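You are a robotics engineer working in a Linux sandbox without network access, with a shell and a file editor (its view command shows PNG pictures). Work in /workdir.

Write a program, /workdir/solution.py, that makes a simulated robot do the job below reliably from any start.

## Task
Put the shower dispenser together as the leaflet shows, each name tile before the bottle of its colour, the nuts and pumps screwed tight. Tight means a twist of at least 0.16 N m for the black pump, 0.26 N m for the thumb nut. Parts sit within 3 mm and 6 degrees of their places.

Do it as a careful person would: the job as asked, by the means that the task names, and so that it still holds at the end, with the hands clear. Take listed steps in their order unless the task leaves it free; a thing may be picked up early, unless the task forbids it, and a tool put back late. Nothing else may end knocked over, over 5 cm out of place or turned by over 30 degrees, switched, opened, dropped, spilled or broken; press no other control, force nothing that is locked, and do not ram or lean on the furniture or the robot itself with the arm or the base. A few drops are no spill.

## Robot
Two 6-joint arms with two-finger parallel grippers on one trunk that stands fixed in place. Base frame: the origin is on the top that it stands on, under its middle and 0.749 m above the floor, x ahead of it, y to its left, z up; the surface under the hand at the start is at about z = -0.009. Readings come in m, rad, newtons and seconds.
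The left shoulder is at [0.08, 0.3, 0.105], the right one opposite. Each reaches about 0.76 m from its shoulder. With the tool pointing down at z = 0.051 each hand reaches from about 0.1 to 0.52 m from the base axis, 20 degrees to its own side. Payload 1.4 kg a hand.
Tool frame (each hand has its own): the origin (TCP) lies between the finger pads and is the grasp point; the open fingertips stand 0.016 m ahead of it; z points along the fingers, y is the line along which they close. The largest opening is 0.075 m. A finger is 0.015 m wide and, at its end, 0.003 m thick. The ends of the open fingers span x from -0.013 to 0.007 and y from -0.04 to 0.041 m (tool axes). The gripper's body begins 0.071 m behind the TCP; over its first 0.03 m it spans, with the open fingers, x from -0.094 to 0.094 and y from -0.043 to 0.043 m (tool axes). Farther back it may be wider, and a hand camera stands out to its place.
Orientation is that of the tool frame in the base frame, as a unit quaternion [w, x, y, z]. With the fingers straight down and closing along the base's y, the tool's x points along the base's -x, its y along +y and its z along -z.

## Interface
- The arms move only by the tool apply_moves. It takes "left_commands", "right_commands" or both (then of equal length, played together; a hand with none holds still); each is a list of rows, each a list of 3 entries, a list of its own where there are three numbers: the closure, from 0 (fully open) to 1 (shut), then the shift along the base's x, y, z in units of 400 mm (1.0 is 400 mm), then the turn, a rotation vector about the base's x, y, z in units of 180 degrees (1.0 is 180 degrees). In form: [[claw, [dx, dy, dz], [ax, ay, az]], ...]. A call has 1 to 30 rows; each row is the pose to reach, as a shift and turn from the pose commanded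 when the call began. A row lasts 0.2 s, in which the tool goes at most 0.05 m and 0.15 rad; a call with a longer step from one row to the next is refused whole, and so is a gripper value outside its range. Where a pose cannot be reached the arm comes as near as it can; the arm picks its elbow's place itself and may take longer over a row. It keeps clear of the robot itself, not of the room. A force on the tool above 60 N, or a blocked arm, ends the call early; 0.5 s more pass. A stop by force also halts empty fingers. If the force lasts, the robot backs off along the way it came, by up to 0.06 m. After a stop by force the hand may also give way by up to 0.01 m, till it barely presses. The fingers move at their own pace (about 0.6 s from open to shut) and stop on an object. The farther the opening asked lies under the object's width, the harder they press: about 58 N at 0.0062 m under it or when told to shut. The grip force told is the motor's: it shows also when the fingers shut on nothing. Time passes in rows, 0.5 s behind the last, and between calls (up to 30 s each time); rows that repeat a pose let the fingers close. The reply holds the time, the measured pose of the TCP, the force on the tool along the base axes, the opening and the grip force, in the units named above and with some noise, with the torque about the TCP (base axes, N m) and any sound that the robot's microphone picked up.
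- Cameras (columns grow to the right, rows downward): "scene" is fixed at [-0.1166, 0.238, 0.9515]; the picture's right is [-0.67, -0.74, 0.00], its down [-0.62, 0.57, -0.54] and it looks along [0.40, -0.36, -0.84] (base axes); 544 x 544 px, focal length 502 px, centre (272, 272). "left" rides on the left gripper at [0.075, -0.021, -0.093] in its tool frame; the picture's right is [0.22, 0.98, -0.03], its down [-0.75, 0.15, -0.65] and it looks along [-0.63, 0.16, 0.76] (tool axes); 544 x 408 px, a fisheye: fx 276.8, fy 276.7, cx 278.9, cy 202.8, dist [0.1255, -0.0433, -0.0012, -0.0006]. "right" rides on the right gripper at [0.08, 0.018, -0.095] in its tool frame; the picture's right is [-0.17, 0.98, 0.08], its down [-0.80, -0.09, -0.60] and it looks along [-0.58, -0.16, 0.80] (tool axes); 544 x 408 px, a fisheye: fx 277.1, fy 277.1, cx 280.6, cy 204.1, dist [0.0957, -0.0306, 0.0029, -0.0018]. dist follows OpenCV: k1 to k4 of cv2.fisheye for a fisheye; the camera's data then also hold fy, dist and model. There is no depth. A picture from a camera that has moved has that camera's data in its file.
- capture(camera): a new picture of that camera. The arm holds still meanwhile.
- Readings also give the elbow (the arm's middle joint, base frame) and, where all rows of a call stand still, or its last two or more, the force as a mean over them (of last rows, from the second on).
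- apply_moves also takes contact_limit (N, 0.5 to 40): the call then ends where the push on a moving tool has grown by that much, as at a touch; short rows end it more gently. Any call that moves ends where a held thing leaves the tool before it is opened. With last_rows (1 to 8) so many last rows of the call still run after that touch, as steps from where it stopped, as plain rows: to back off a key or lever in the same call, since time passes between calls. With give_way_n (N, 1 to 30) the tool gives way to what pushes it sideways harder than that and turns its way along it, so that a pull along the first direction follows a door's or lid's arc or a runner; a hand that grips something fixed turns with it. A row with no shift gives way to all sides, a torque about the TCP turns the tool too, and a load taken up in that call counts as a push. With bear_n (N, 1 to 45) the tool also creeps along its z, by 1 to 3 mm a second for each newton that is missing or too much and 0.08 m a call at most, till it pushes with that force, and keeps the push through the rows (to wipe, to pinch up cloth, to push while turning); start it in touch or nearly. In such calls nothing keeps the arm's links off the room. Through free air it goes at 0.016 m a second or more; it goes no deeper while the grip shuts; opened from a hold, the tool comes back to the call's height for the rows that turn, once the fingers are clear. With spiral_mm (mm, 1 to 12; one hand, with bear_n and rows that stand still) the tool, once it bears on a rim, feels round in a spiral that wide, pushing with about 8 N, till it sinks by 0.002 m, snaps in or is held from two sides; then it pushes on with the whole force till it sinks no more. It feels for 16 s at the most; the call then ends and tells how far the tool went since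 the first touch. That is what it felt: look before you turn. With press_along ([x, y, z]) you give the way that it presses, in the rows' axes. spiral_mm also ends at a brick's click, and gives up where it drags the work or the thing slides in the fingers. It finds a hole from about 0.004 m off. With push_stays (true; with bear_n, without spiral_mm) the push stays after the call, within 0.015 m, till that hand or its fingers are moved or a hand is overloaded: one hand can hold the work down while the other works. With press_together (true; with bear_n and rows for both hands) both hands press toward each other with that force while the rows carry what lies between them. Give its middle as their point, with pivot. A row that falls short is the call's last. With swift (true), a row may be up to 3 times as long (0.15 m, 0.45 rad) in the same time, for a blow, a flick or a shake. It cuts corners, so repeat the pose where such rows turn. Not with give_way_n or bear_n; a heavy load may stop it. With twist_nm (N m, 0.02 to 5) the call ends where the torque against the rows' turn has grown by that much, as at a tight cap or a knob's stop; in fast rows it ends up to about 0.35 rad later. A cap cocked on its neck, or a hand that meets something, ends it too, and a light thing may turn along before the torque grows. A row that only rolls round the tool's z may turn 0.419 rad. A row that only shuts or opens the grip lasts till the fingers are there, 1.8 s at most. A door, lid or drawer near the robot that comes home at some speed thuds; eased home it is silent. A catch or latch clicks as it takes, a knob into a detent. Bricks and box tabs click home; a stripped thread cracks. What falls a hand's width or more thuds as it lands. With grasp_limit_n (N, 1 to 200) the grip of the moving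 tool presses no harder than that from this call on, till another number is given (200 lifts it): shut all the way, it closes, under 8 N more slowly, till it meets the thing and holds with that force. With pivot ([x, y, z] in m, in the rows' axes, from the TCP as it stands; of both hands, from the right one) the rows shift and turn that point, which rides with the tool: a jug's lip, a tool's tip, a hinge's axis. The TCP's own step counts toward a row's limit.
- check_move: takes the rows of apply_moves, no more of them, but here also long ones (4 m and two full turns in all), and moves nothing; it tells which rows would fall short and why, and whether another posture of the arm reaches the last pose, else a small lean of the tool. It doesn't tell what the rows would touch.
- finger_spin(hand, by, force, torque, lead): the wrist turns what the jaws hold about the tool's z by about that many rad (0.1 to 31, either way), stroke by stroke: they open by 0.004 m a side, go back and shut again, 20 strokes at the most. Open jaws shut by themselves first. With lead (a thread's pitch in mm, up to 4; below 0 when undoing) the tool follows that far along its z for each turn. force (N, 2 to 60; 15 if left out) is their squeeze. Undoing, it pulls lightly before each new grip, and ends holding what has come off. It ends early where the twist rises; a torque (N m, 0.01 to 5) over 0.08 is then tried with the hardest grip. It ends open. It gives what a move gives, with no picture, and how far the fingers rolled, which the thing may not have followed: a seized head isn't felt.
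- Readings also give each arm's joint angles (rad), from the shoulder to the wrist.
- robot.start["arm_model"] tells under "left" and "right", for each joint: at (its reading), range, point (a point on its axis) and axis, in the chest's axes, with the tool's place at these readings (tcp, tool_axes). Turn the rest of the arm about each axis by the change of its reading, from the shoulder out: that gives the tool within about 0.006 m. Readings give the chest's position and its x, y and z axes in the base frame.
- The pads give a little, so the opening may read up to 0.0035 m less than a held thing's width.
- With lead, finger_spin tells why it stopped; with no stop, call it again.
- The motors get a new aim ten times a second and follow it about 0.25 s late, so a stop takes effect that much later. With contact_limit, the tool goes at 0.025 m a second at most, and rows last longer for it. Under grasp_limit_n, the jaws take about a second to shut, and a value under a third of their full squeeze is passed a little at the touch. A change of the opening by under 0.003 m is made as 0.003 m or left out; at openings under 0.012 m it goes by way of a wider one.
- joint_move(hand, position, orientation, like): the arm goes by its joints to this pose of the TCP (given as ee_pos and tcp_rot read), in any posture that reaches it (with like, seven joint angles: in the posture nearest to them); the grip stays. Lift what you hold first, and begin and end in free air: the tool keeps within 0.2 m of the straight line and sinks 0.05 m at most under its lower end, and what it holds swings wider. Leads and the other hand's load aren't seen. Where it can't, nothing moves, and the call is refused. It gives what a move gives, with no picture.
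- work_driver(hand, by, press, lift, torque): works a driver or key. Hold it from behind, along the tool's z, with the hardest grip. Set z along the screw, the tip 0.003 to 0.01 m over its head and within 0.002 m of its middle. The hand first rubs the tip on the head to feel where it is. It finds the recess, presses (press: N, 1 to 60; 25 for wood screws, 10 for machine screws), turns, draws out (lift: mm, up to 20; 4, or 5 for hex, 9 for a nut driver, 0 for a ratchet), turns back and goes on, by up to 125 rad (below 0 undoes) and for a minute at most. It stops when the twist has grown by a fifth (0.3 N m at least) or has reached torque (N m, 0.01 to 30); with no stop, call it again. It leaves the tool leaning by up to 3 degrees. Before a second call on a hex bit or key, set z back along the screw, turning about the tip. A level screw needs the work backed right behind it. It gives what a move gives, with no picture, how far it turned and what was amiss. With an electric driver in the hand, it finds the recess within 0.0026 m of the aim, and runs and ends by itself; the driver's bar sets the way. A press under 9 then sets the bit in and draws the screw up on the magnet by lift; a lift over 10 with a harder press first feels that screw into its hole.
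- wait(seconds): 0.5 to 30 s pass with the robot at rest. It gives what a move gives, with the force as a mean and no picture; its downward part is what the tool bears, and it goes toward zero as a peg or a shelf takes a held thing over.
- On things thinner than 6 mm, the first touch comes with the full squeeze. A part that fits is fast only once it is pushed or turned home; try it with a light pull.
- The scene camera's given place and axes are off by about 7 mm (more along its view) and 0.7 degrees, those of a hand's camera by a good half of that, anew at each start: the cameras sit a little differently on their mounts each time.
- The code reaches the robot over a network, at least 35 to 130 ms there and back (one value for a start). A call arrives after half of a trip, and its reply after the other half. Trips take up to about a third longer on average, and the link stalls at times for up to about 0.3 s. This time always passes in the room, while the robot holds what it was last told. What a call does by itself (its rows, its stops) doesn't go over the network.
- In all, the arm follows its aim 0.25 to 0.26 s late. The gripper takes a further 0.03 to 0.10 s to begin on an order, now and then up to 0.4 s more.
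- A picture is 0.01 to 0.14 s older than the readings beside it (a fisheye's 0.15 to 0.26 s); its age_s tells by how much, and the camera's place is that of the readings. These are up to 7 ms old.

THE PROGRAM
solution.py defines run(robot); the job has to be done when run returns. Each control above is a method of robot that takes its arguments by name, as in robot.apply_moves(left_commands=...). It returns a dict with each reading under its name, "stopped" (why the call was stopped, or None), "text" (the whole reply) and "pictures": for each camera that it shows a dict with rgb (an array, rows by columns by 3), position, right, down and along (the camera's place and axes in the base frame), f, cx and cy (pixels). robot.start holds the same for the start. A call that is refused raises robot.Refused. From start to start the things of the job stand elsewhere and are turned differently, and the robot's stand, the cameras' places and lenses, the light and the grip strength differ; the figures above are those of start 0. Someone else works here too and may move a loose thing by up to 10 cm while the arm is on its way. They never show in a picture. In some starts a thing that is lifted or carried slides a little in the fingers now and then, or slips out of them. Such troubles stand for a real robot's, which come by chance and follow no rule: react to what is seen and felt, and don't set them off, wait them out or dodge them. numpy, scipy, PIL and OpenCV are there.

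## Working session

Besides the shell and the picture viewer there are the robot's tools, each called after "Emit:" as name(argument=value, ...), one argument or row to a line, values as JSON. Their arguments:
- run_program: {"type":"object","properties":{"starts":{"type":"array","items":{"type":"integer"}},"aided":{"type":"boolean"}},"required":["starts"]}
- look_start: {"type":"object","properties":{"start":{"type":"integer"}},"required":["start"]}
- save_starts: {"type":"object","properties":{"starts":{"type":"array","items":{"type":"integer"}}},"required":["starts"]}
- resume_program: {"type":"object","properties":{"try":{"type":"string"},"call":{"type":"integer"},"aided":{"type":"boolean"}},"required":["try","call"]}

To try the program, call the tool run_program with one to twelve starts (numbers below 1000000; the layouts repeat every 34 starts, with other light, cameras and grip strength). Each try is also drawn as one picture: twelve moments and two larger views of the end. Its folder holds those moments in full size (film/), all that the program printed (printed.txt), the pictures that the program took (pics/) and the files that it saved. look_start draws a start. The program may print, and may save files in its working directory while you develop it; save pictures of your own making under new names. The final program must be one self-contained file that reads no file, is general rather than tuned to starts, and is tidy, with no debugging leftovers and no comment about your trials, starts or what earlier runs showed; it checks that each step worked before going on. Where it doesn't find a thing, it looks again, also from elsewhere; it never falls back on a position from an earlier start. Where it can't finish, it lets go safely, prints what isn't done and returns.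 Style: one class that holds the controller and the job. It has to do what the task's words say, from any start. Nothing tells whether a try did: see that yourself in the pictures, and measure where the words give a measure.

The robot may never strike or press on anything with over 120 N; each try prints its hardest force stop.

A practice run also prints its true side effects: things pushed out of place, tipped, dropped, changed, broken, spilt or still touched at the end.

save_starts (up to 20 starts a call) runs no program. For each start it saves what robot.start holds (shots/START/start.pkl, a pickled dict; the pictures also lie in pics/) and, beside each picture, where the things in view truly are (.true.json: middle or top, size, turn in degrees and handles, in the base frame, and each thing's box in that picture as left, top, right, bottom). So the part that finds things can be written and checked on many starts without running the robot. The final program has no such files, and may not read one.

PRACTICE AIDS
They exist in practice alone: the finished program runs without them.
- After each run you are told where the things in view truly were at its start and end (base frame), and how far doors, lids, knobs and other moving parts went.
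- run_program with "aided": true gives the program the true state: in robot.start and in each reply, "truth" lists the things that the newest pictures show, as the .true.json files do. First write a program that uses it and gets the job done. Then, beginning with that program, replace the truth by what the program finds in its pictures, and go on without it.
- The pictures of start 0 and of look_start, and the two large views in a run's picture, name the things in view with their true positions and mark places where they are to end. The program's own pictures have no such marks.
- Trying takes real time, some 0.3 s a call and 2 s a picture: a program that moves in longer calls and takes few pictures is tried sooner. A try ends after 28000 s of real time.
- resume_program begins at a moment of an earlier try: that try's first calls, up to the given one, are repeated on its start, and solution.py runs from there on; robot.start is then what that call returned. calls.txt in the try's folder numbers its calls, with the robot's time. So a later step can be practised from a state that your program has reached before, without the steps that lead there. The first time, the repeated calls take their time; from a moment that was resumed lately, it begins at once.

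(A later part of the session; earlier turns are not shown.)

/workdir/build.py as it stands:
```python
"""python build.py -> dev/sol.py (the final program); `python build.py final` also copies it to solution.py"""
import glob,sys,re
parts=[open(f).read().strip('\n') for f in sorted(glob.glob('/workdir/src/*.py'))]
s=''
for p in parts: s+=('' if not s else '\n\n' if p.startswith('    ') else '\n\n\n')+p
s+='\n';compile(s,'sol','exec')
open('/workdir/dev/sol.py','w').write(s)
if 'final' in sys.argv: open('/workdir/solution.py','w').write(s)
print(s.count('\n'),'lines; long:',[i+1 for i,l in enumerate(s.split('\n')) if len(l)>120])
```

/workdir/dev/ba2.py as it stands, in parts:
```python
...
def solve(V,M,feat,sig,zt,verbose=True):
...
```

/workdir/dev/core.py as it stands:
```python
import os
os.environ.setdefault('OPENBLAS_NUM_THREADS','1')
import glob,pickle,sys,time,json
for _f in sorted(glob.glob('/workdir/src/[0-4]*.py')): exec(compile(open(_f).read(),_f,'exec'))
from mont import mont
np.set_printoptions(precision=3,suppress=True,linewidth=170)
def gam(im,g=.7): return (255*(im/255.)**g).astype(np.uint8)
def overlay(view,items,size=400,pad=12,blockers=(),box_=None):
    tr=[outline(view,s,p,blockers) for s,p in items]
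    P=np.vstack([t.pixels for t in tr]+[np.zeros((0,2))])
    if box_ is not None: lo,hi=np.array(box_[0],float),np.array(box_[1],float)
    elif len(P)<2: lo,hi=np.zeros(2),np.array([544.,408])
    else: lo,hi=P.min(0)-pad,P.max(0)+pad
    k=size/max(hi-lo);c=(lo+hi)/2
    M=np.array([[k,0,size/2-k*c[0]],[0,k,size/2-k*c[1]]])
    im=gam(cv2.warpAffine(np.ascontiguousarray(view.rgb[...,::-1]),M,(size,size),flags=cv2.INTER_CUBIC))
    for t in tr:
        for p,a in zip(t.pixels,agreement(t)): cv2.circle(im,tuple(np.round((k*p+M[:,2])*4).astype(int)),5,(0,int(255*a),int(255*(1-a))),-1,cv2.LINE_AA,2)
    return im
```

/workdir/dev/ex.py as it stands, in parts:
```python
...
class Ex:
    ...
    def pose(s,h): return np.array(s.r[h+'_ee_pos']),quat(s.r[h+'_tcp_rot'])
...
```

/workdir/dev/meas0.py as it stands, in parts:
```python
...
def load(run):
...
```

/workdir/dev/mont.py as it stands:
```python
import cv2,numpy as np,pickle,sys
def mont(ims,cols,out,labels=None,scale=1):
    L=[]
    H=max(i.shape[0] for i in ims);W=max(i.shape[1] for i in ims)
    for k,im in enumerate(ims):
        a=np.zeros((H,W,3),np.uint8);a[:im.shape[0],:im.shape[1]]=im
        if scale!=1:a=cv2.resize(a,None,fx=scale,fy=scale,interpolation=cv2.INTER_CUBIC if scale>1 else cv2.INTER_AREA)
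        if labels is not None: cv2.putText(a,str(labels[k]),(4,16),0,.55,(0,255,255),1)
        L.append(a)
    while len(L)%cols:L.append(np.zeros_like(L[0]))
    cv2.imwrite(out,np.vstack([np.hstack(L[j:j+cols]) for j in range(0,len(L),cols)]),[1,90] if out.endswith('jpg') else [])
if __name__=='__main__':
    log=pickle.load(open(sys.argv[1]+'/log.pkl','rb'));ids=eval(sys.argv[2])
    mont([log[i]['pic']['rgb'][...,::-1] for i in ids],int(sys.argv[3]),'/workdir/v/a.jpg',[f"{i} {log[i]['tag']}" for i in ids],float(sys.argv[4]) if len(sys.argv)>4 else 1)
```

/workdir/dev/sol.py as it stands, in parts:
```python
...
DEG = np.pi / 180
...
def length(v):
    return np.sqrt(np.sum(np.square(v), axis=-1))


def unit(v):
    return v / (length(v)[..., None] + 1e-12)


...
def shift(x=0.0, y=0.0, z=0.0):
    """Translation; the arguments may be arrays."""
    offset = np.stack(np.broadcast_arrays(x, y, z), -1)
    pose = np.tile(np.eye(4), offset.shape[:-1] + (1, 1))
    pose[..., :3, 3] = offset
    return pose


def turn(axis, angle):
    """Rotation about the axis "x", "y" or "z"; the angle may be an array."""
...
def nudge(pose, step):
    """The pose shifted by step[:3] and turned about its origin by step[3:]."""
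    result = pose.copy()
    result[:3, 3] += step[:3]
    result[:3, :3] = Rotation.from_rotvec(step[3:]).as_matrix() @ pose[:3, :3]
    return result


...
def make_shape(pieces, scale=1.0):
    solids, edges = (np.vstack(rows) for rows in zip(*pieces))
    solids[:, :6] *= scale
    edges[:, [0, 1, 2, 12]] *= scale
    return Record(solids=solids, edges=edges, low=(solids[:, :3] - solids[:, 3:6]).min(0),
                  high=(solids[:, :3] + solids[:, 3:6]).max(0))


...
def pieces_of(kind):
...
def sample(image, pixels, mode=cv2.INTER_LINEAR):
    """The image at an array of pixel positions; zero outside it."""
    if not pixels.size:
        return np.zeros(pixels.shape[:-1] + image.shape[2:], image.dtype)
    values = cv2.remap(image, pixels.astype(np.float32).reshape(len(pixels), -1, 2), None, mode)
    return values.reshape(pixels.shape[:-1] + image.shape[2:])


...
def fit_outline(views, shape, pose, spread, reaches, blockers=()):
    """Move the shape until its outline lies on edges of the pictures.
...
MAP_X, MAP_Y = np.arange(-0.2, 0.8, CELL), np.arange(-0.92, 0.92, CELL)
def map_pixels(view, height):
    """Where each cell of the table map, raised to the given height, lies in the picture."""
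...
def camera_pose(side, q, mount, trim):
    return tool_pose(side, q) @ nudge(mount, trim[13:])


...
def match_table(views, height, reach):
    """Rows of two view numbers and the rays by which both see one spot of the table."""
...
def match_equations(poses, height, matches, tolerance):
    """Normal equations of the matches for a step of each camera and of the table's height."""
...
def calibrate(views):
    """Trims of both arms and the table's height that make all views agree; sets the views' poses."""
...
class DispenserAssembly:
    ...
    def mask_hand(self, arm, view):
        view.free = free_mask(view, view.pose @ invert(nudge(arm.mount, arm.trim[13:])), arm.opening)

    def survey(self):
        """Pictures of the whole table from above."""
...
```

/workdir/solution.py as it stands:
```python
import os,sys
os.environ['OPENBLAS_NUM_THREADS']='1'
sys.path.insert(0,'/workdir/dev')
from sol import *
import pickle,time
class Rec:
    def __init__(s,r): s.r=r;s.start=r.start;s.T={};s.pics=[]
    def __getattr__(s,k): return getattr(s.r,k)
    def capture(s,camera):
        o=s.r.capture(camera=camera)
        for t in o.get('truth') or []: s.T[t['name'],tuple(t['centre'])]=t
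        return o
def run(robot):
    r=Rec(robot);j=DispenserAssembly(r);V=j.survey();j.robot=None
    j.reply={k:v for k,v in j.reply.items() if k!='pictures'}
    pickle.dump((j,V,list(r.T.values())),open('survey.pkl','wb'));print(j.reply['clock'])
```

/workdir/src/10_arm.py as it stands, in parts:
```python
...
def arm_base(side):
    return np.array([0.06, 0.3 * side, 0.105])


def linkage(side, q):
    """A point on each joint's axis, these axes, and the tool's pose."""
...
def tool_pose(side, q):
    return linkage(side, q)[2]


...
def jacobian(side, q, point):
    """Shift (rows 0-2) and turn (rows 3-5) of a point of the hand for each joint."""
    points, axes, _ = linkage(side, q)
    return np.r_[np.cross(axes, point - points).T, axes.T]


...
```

```bash
cd /workdir && ls runs/010_start40 runs/010_start40/film && head -c 600 runs/010_start40/calls.txt; python - <<'EOF'
import cv2,glob,sys,pickle
sys.path.append('dev')
from mont import mont
f=sorted(glob.glob('runs/010_start40/film/*'));g=sorted(glob.glob('runs/010_start41/film/*'));h=sorted(glob.glob('runs/010_start44/film/*'))
mont([cv2.resize(cv2.imread(p),(500,400)) for p in(f[0],f[1],'shots/6/pics/000_right.png','shots/6/pics/000_scene.png',g[-1],h[-1])],3,'v/a.jpg')
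for i in list(range(7))+list(range(8,34)):
    s=pickle.load(open(f'shots/{i}/start.pkl','rb'))
    if i<8 or abs(s['right_ee_pos'][0]-.4)>.02 or abs(s['left_ee_pos'][0]-.4)>.02:print(i,s['right_ee_pos'],s['left_ee_pos'],s['right_joint angles'])
EOF
```

```text
runs/010_start40:
calls.txt
film
film.png
pics
printed.txt
solution.py
survey.pkl

runs/010_start40/film:
00_0s.png
01_14s.png
02_21s.png
03_36s.png
04_52s.png
05_59s.png
06_76s.png
07_82s.png
08_97s.png
09_113s.png
10_120s.png
11_130s.png
1 2.8 s apply_moves
2 4.1 s apply_moves
3 6.9 s apply_moves
4 8.2 s apply_moves
5 14.3 s apply_moves
6 14.4 s capture
7 16.6 s apply_moves
8 16.6 s capture
9 18.8 s apply_moves
10 18.9 s capture
11 21.2 s apply_moves
12 21.2 s capture
13 23.4 s apply_moves
14 23.5 s capture
15 25.1 s apply_moves
16 25.1 s capture
17 28.1 s apply_moves
18 28.2 s capture
19 31.2 s apply_moves
20 31.2 s capture
21 36.2 s apply_moves
22 36.3 s capture
23 38.7 s apply_moves
24 38.7 s capture
25 41.1 s apply_moves
26 41.2 s capture
27 46.3 s apply_moves
28 46.3 s capture
29 49.3 s apply_moves
30 49.5 s capture
31 520 [0.4008, -0.2921, 0.1216] [0.3972, 0.2928, 0.1149] [0.01, 0.449, 0.0, 1.288, 1.41, 1.552, 0.019]
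1 [0.4007, -0.2912, 0.1223] [0.398, 0.292, 0.1156] [0.012, 0.447, 0.0, 1.288, 1.41, 1.548, 0.019]
2 [0.3991, -0.2923, 0.123] [0.3987, 0.2928, 0.122] [0.01, 0.445, 0.0, 1.29, 1.415, 1.55, 0.017]
3 [0.3999, -0.2917, 0.1223] [0.398, 0.2915, 0.1148] [0.012, 0.447, 0.0, 1.29, 1.412, 1.553, 0.019]
4 [0.3986, -0.2926, 0.1191] [0.3985, 0.2919, 0.125] [0.01, 0.435, 0.0, 1.318, 1.391, 1.553, 0.019]
5 [0.3071, -0.2938, 0.1243] [0.3986, 0.2924, 0.1168] [0.01, 0.077, 0.0, 1.751, 1.319, 1.555, 0.017]
6 [0.3802, -0.4061, 0.1148] [0.3988, 0.292, 0.1077] [-0.291, 0.452, 0.0, 1.312, 1.41, 1.552, -0.302]
28 [0.1731, -0.531, 0.1221] [0.3995, 0.2917, 0.1153] [-0.974, 0.052, 0.0, 1.787, 1.328, 1.574, -0.956]
30 [0.3977, -0.2932, 0.1217] [0.2058, 0.6228, 0.1082] [0.01, 0.445, 0.0, 1.293, 1.417, 1.553, 0.016]
```

View /workdir/v/a.jpg

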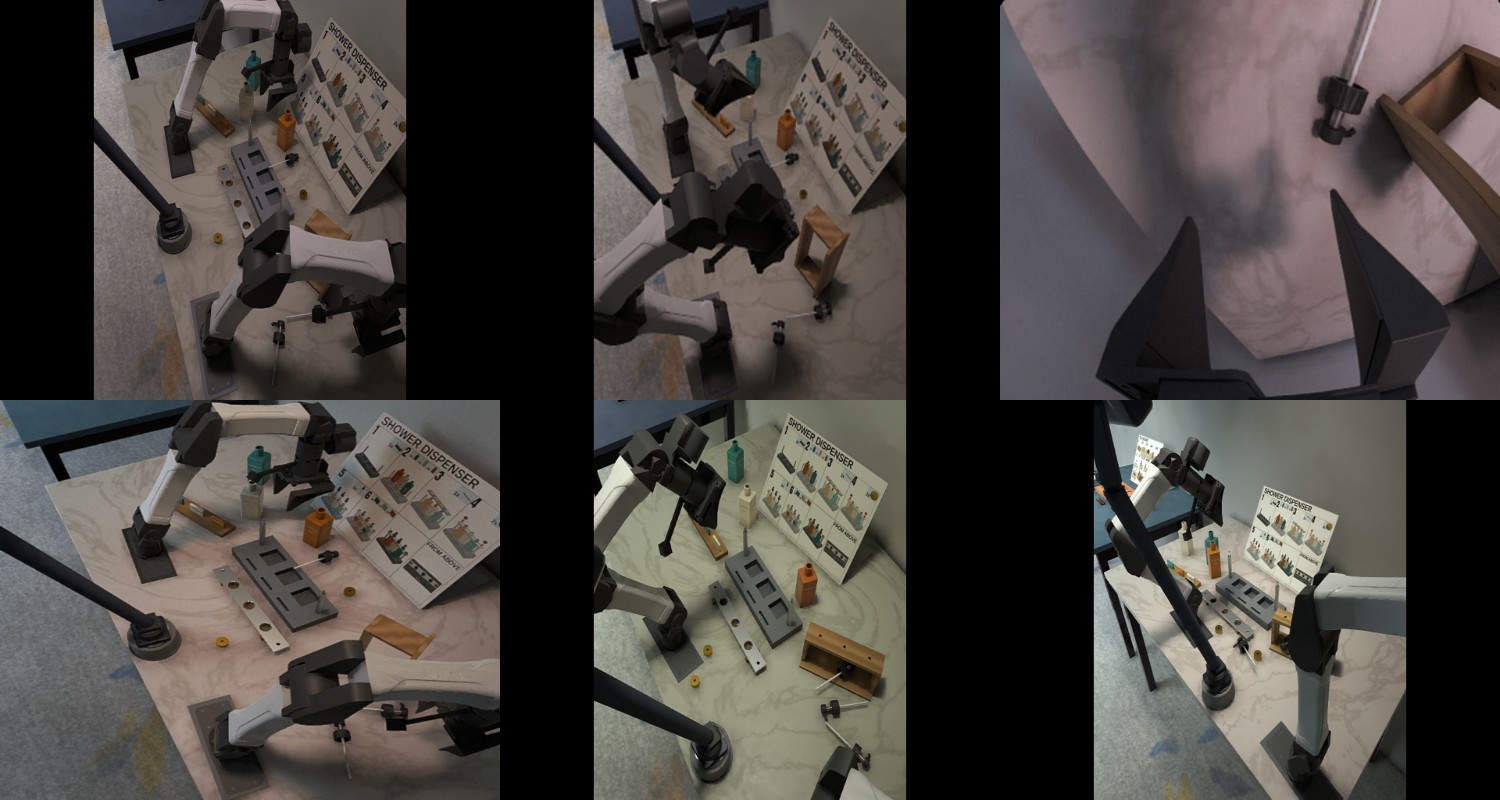

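```bash
cd /workdir
cd dev && cat > prep.py <<'EOF'
"""calibrate saved surveys -> /workdir/data/N.pkl = (views, table, truth)"""
import os;os.environ['OPENBLAS_NUM_THREADS']='1'
from sol import *
import pickle,glob,time,sys
np.set_printoptions(precision=2,suppress=True,linewidth=170);cv2.setNumThreads(1)
os.makedirs('../data',exist_ok=True)
for f in sorted(glob.glob('../runs/010_*/survey.pkl')):
    n=f.split('start')[1].split('/')[0];j,V,T=pickle.load(open(f,'rb'));t=time.time()
    tr,z,m=calibrate(V)
    for a in j.arms:
        a.trim=tr[a.side]
        for v in V:
            if v.side==a.side: j.mask_hand(a,v)
    zt=np.mean([t['foot_top_z'][0] for t in T if t['name'] in('thumb nut','dispenser stand')])
    print(n,m,'z err %.1f'%((z-zt)*1e3),'%.1fs'%(time.time()-t),*[(tr[s][:13]/DEG)[6:] for s in tr])
    pickle.dump((V,z,T),open(f'../data/{n}.pkl','wb'))
EOF
python prep.py; cat > t_o.py <<'EOF'
from core import *
ims=[]
for n in(35,39,42,45):
    V,z,T=pickle.load(open(f'../data/{n}.pkl','rb'));S=0;W=0
    for v in V:
        p,m=map_pixels(v,z+.015);w=m/ (length(np.dstack(np.meshgrid(MAP_X-v.pose[0,3],MAP_Y-v.pose[1,3],indexing='ij')))**2+.1)**2;S=S+sample(v.rgb,p)*w[...,None];W=W+w
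    ims.append(gam((S/(W[...,None]+1e-9))[::-1,::-1,::-1])[40:460,60:860])
mont(ims,2,'../v/a.jpg')
EOF
python t_o.py
```

```text
34 2179 z err -3.4 7.1s [0.05 0.02 0.2  0.15 0.08 0.03 0.14] [0.04 0.03 0.2  0.16 0.09 0.07 0.19]
35 4059 z err -1.9 7.7s [0.04 0.03 0.19 0.18 0.08 0.06 0.19] [0.04 0.03 0.2  0.19 0.1  0.05 0.2 ]
36 1858 z err -2.1 6.4s [0.04 0.03 0.17 0.18 0.1  0.07 0.18] [0.04 0.02 0.21 0.22 0.06 0.04 0.28]
37 2647 z err 1.5 8.1s [0.04 0.03 0.17 0.17 0.09 0.05 0.15] [0.03 0.03 0.2  0.19 0.1  0.06 0.2 ]
38 3064 z err 3.6 8.7s [0.04 0.03 0.16 0.14 0.08 0.06 0.1 ] [0.04 0.03 0.18 0.16 0.12 0.06 0.12]
39 1417 z err -7.0 7.0s [0.04 0.03 0.18 0.2  0.04 0.04 0.21] [0.04 0.03 0.2  0.19 0.1  0.06 0.17]
40 2119 z err 2.1 7.0s [0.04 0.03 0.16 0.2  0.09 0.07 0.13] [0.04 0.02 0.22 0.2  0.07 0.04 0.17]
42 2695 z err -2.1 7.0s [0.04 0.03 0.19 0.16 0.08 0.05 0.14] [0.04 0.03 0.2  0.18 0.06 0.04 0.2 ]
43 2749 z err 7.0 7.3s [0.04 0.03 0.17 0.19 0.1  0.06 0.16] [0.03 0.03 0.17 0.19 0.1  0.06 0.19]
45 2749 z err 2.7 6.0s [0.04 0.03 0.17 0.16 0.07 0.04 0.14] [0.04 0.03 0.18 0.13 0.09 0.06 0.08]
```

View /workdir/v/a.jpg

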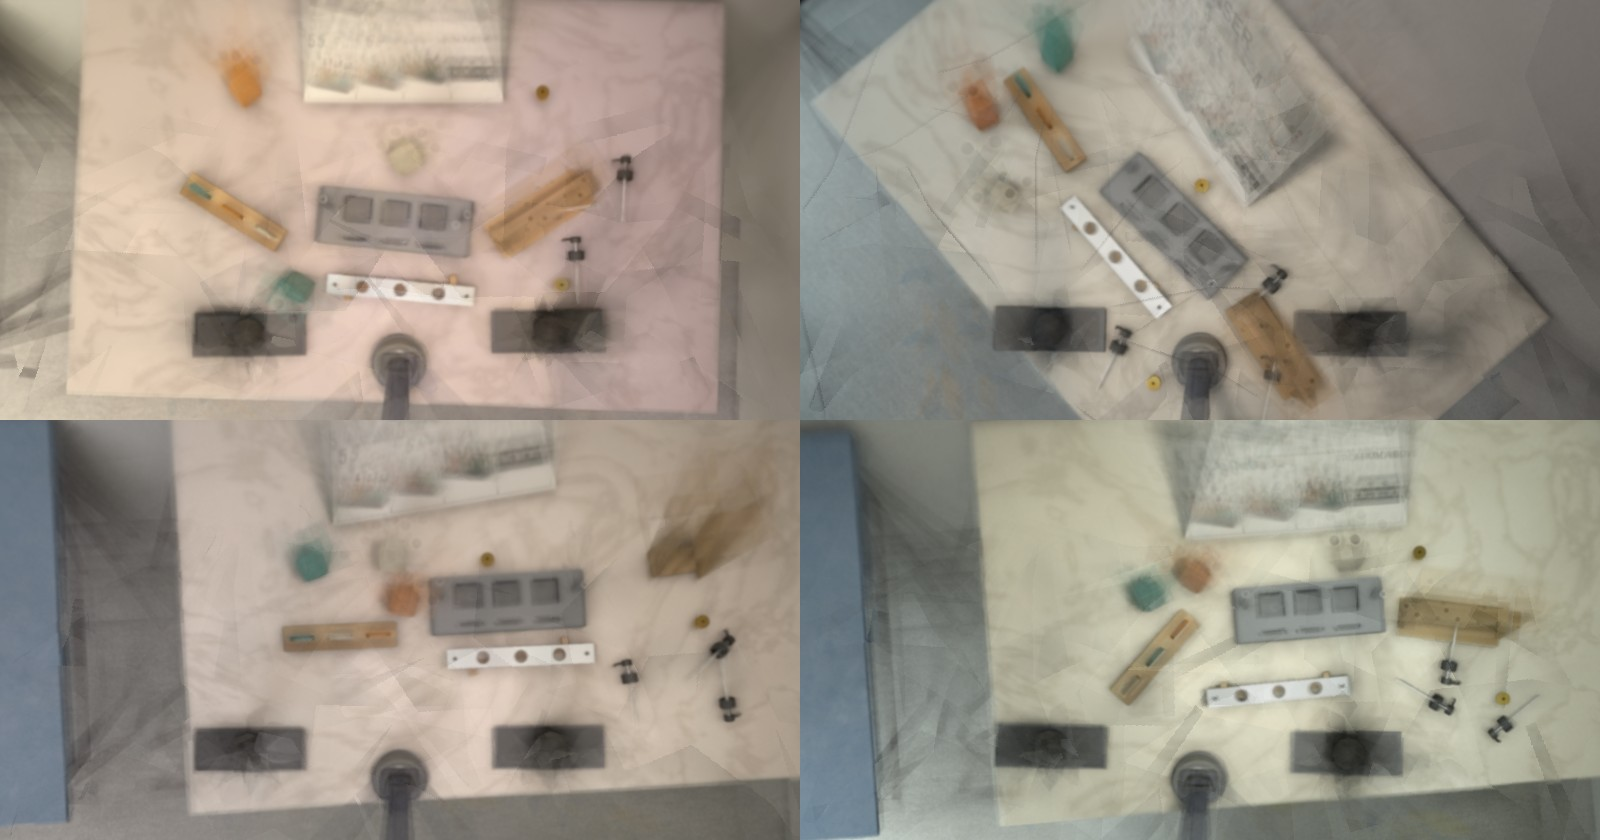

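```bash
cd /workdir/dev && cat > t_ba5.py <<'EOF'
from core import *
cv2.setNumThreads(1)
def ba(V,M,extra,es,z0=-.005,zs=.006,own_s=.13):
    c=6*len(V);ne=len(es);size=19+ne
    m1=np.r_[TRIM_MEAN,np.zeros(ne)];s1=np.r_[TRIM_SPREAD,es]
    mean=np.r_[np.zeros(c),m1,m1,z0];sp=np.r_[np.tile(np.ones(6)*own_s*DEG,len(V)),s1,s1,zs];tr={1:np.s_[c:c+size],-1:np.s_[c+size:-1]};x=mean.copy()
    for tol in np.geomspace(.05,.001,14).tolist()+[.001]*2:
        ef=np.zeros((c+1,len(x)));ef[-1,-1]=1;P=[]
        for n,v in enumerate(V):
            own=np.s_[6*n:6*n+6];t=x[tr[v.side]];q=v.reading+v.terms@t[:13]+x[own];p=camera_pose(v.side,q,v.mount,t[:19])
            J=jacobian(v.side,q,p[:3,3]);E=extra(v,q,p,J,V[n-1]);P.append(nudge(p,E@t[19:]))
            ef[own,own]=J;ef[own,tr[v.side]]=np.c_[J@v.terms,np.kron(np.eye(2),tool_pose(v.side,q)[:3,:3]),E]
        N,g=match_equations(np.array(P),x[-1],M,tol);H=ef.T@N@ef+np.diag(sp**-2)
        x-=np.linalg.solve(H,ef.T@g+(x-mean)/sp**2)
    return x,tr,((x-mean)**2/sp**2).sum(),(x[:c].reshape(-1,6)/DEG).std(0),np.sqrt(np.linalg.inv(H)[-1,-1]),P
none=lambda v,q,p,J,u:np.zeros((6,0))
bt=lambda v,q,p,J,u:np.eye(6)[:,:3]
tilt=lambda v,q,p,J,u:np.r_[np.cross(np.eye(3)[:2],p[:3,3]-arm_base(v.side)).T,np.eye(3)[:,:2]]
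def links(v,q,p,J,u): P=linkage(v.side,q)[0];return np.r_[unit(np.diff(P[:5],axis=0)).T,np.zeros((3,4))]
gain=lambda v,q,p,J,u:J*(q-[0,-.3,1.5,1.45,0,0])
play=lambda v,q,p,J,u:(J*np.tanh((v.reading-u.reading)/.02))[:,1:]
if __name__=='__main__':
  for n in(39,43,38,34):
    V,z,T=pickle.load(open(f'../data/{n}.pkl','rb'));M=match_table(V,z,3);zt=np.mean([t['foot_top_z'][0] for t in T if t['name'] in('thumb nut','dispenser stand')])
    sd=np.array([v.side for v in V]);print(n,len(M),'cross',(sd[M[:,0].astype(int)]!=sd[M[:,1].astype(int)]).sum(),np.bincount(M[:,:2].astype(int).ravel()))
    for name,f,es in(('none',none,[]),('bt',bt,[.005]*3),('tilt',tilt,[.01]*2),('links',links,[.003]*4),('gain',gain,[.01]*6)):
        x,tr,cost,e,sz,_=ba(V,M,f,es);print('  %5s cost %.0f zerr %.1f+-%.1f'%(name,cost,(x[-1]-zt)*1e3,sz*1e3),e.round(2),*[(x[tr[s]][19:]*1e3).round(1) for s in tr])
EOF
python t_ba5.py
```

```text
39 1342 cross 464 [107 139 195   0   0   0  31 114  21 274 218  86  47   5  82  77  43 199 114  74  94  26  74  69   2  41  66   0  55  26  92  42   0  26  32  70  48  95]
   none cost 76 zerr -7.3+-1.3 [0.08 0.05 0.04 0.05 0.09 0.05] [] []
     bt cost 73 zerr -0.3+-3.8 [0.08 0.05 0.05 0.05 0.09 0.05] [-2.8 -2.9  0.3] [2.8 2.9 2.6]
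   tilt cost 67 zerr -5.3+-1.3 [0.07 0.02 0.04 0.06 0.04 0.03] [  2.2 -21.3] [ -1.1 -15.3]
  links cost 74 zerr -2.8+-2.8 [0.07 0.05 0.04 0.05 0.09 0.05] [1.1 0.9 2.3 0.1] [ 0.3  2.2  2.2 -2. ]
   gain cost 69 zerr -6.7+-1.5 [0.07 0.04 0.04 0.05 0.09 0.04] [2.  7.4 0.5 3.  3.  0.9] [-1.3  6.3 -0.5  2.9  1.8  1.3]
43 2747 cross 1136 [197 124  92   9  10   0   5 236 246 373 137  71  47   4  57 103 111 271 117 121 296 222 211 135  38 153 108 312 392 153 163 148   0   2  96 321 187 226]
   none cost 84 zerr 6.9+-1.0 [0.06 0.06 0.05 0.06 0.11 0.07] [] []
     bt cost 81 zerr 3.5+-3.6 [0.06 0.06 0.05 0.06 0.11 0.07] [0.9 1.6 0.7] [-0.9 -1.6 -0.3]
   tilt cost 45 zerr 7.6+-1.0 [0.05 0.04 0.03 0.05 0.04 0.05] [ 2.3 -9.4] [-1.9 -9.1]
  links cost 80 zerr 5.7+-2.6 [0.06 0.06 0.05 0.06 0.11 0.07] [-1.4 -0.2 -0.7 -2.5] [-1.2 -1.2 -0.1 -1. ]
   gain cost 80 zerr 7.1+-1.1 [0.06 0.05 0.04 0.06 0.11 0.07] [ 0.2  4.2 -0.9  0.6  0.8  0.9] [ 0.3 -2.2 -0.2  4.   1.5  0.8]
38 3051 cross 1184 [200 177 258  50   0   0  93 215 117 514 476 171 179  66 110 270 207 312 265 133 229 180 106  53   5  77  93  70 545  88 190   0   0   0   0   3 355 295]
   none cost 136 zerr 3.7+-1.0 [0.09 0.06 0.06 0.07 0.15 0.12] [] []
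     bt cost 132 zerr -0.0+-3.6 [0.09 0.06 0.06 0.06 0.15 0.11] [-0.8  2.1  0.6] [ 0.8 -2.1  0.8]
   tilt cost 41 zerr 5.0+-1.0 [0.06 0.03 0.03 0.04 0.03 0.05] [ -0.8 -22.7] [ -0.5 -12.9]
  links cost 132 zerr 1.7+-2.6 [0.09 0.06 0.06 0.07 0.14 0.11] [ 0.1 -1.5 -1.9 -1.6] [-1.7 -1.   0.4 -0.5]
   gain cost 119 zerr 4.4+-1.2 [0.07 0.06 0.05 0.06 0.16 0.1 ] [ 2.4 -3.  -5.2 -0.3  6.6  2.1] [-0.9  4.8  0.8  1.5  4.4  1.8]
34 2169 cross 737 [165  57   0   0   0   0   0  25 210 394  13 190  14   0  15  83 119 294 120 261 229 105 112  68  16 114 140 390 144 143 145  96   1   6  86 314 147 122]
   none cost 189 zerr -3.3+-1.3 [0.12 0.06 0.06 0.07 0.13 0.1 ] [] []
     bt cost 164 zerr 0.4+-3.7 [0.12 0.06 0.06 0.07 0.13 0.1 ] [-10.3  -1.5   1.8] [10.3  1.5  0.7]
   tilt cost 159 zerr -5.2+-1.2 [0.1  0.05 0.05 0.07 0.07 0.07] [  3.2 -17.9] [ -5.2 -22.2]
  links cost 194 zerr -0.0+-2.7 [0.12 0.06 0.05 0.07 0.13 0.1 ] [3.5 0.4 3.7 1.5] [-0.4  0.3  0.9 -3.9]
   gain cost 178 zerr -0.8+-1.4 [0.1  0.05 0.05 0.07 0.13 0.09] [ 3.3 16.3 -4.9  3.8 13.8  2. ] [ 2.4  0.3 -2.4  4.2  7.4  2.3]
```

```bash
cd /workdir/dev && cat > t_ba6.py <<'EOF'
from t_ba5 import *
cat=lambda *F:lambda *a:np.hstack([f(*a) for f in F])
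for n in(34,35,36,37,38,39,40,42,43,45):
    V,z,T=pickle.load(open(f'../data/{n}.pkl','rb'));M=match_table(V,z,3);zt=np.mean([t['foot_top_z'][0] for t in T if t['name'] in('thumb nut','dispenser stand')])
    b=[.01]*3+[.02]*2
    x,tr,cost,e,sz,P=ba(V,M,cat(bt,tilt),b,own_s=.06);print(n,'cost %.0f zerr %.1f+-%.1f'%(cost,(x[-1]-zt)*1e3,sz*1e3),e.round(2),*[(x[tr[s]][19:]*1e3).round(1) for s in tr],end=' ')
    print([round(cost-ba(V,M,cat(bt,tilt,f),b+es,own_s=.06)[2]) for f,es in((links,[.003]*4),(gain,[.01]*6),(play,[.002]*5))])
    for v,p in zip(V,P): v.pose=p
    s=[t for t in T if 'stand' in t['name']][0]['size'][0]/.3;A=[];B=[]
    for t in T:
        k=t['name'].split()[-1]
        if k in('stand','nut','bottle'):
            p=shift(*t['centre'][:2],x[-1])@turn('z',t['yaw']*DEG);p2,sc,c=fit_outline(V,make_shape(pieces_of(k),s),p,np.diag([.01,.01,.01,0,0,.03])[:,[0,1,5]],[.015,.01,.005,.003])
            if sc>.5: A.append(p[0,3]+1j*p[1,3]);B.append(p2[0,3]+1j*p2[1,3])
    A=np.array(A);B=np.array(B);k,o=np.polyfit(A-.06,B-.06,1);print('     scale %.4f rot %.1f off %s res %.1f'%(abs(k),np.angle(k)*1e3,np.round(o*1e3,1),np.abs(k*(A-.06)+o+.06-B).mean()*1e3),*[(x[tr[s]][:6]*1e3).round(0) for s in tr])
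EOF
python t_ba6.py
```

```text
34 cost 166 zerr 2.7+-4.7 [0.06 0.02 0.04 0.05 0.04 0.03] [-13.2  -1.9   2.4   3.2 -20. ] [ 13.2   1.9   1.3  -3.4 -24.3] [14, 30, 15]
     scale 1.0040 rot -1.2 off (1.9-0.6j) res 0.2 [ -6.  15. -28. -43. -15.  62.] [ -2.  15.  -2.  50.  14. -15.]
35 cost 81 zerr 3.0+-4.7 [0.05 0.02 0.02 0.02 0.04 0.03] [  2.8  -1.    1.6   2.6 -12.3] [ -2.8   1.    1.3   1.  -14.8] [1, 4, 6]
     scale 0.9994 rot -0.1 off (-6.5+1.4j) res 0.5 [ 3.  2.  6. 38. -3. 26.] [ -2.   2.   7.   8. -11.   2.]
36 cost 132 zerr -2.6+-4.7 [0.05 0.02 0.04 0.05 0.04 0.03] [  9.5   1.4   0.8  -1.1 -22.5] [ -9.5  -1.4  -2.1   6.2 -15.7] [26, 20, 23]
     scale 1.0098 rot -0.7 off (-5-0.2j) res 0.6 [ -3.   8.  21.  39. -21. -26.] [  6.  11.  -9. -27.  13. -19.]
37 cost 109 zerr 2.4+-4.7 [0.05 0.03 0.03 0.04 0.03 0.03] [  1.7  -0.4  -2.1   1.1 -18.6] [ -1.7   0.4  -1.7   0.5 -11.1] [16, 25, 23]
     scale 0.9989 rot -7.3 off (-3.1-1.3j) res 0.3 [ -7.   4. -10.  12.  -3. -55.] [ 7. -1. -8. 19. 39.  3.]
38 cost 79 zerr 2.0+-4.7 [0.05 0.02 0.03 0.03 0.02 0.04] [ -0.8   1.3   0.2  -0.6 -23.1] [  0.8  -1.3  -0.3  -0.8 -13.4] [4, 12, 6]
     scale 0.9985 rot 5.6 off (-2.8+1.9j) res 0.4 [ 6. 10.  4. 11.  1. 11.] [ -7.   2.   1.  10. -39.  33.]
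39 cost 97 zerr 3.2+-4.7 [0.04 0.02 0.03 0.04 0.03 0.02] [ -4.8  -3.1   2.    1.6 -21.4] [  4.8   3.1   0.3  -0.9 -15.7] [9, 12, 8]
     scale 0.9990 rot -4.9 off (-2.1-2.7j) res 0.4 [ -0.  15.  -8. -14.  16.   9.] [ -2.   3.   4.  31.  27. -75.]
40 cost 147 zerr 1.7+-4.7 [0.04 0.03 0.04 0.04 0.05 0.03] [ 11.8  -0.6  -2.3  -2.4 -16.3] [-11.8   0.6  -5.1  -7.1 -12.8] [-6, 2, 2]
     scale 0.9932 rot 7.0 off (-2.4+1.7j) res 0.4 [12. -1. 22. 57.  2. -1.] [ -5.   7. -17. -43. -52.  -8.]
42 cost 167 zerr 1.9+-4.7 [0.06 0.02 0.04 0.05 0.04 0.06] [ -0.1  -3.4  -2.9  -1.3 -18.5] [  0.1   3.4  -7.8   1.8 -13.9] [6, 16, 20]
     scale 0.9933 rot 5.2 off (2.7-0.2j) res 0.3 [ -4.   6.  -9.   6. -33. -28.] [  3.   6. -30.   6.  -1. -39.]
43 cost 86 zerr 4.3+-4.7 [0.04 0.03 0.03 0.04 0.03 0.04] [  1.4   1.3   0.7   3.  -10.4] [-1.4 -1.3 -1.5 -1.5 -9.7] [1, 5, 12]
     scale 0.9957 rot -1.6 off (-0.9+1.3j) res 0.5 [  7.   2.  -6.  16.  24. -27.] [ -8.  -1.  -9.  11. -35.  19.]
45 cost 106 zerr 2.9+-4.7 [0.05 0.02 0.02 0.04 0.04 0.04] [ -7.9  -2.5  -2.3  -1.1 -17.6] [  7.9   2.5  -8.5  -0.1 -26.8] [6, 8, -1]
     scale 0.9861 rot 3.5 off (1.1+0.1j) res 0.5 [ -1.  -3.   2. -28.  -5. -16.] [ -4.  14. -13.  37. -34. -26.]
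```

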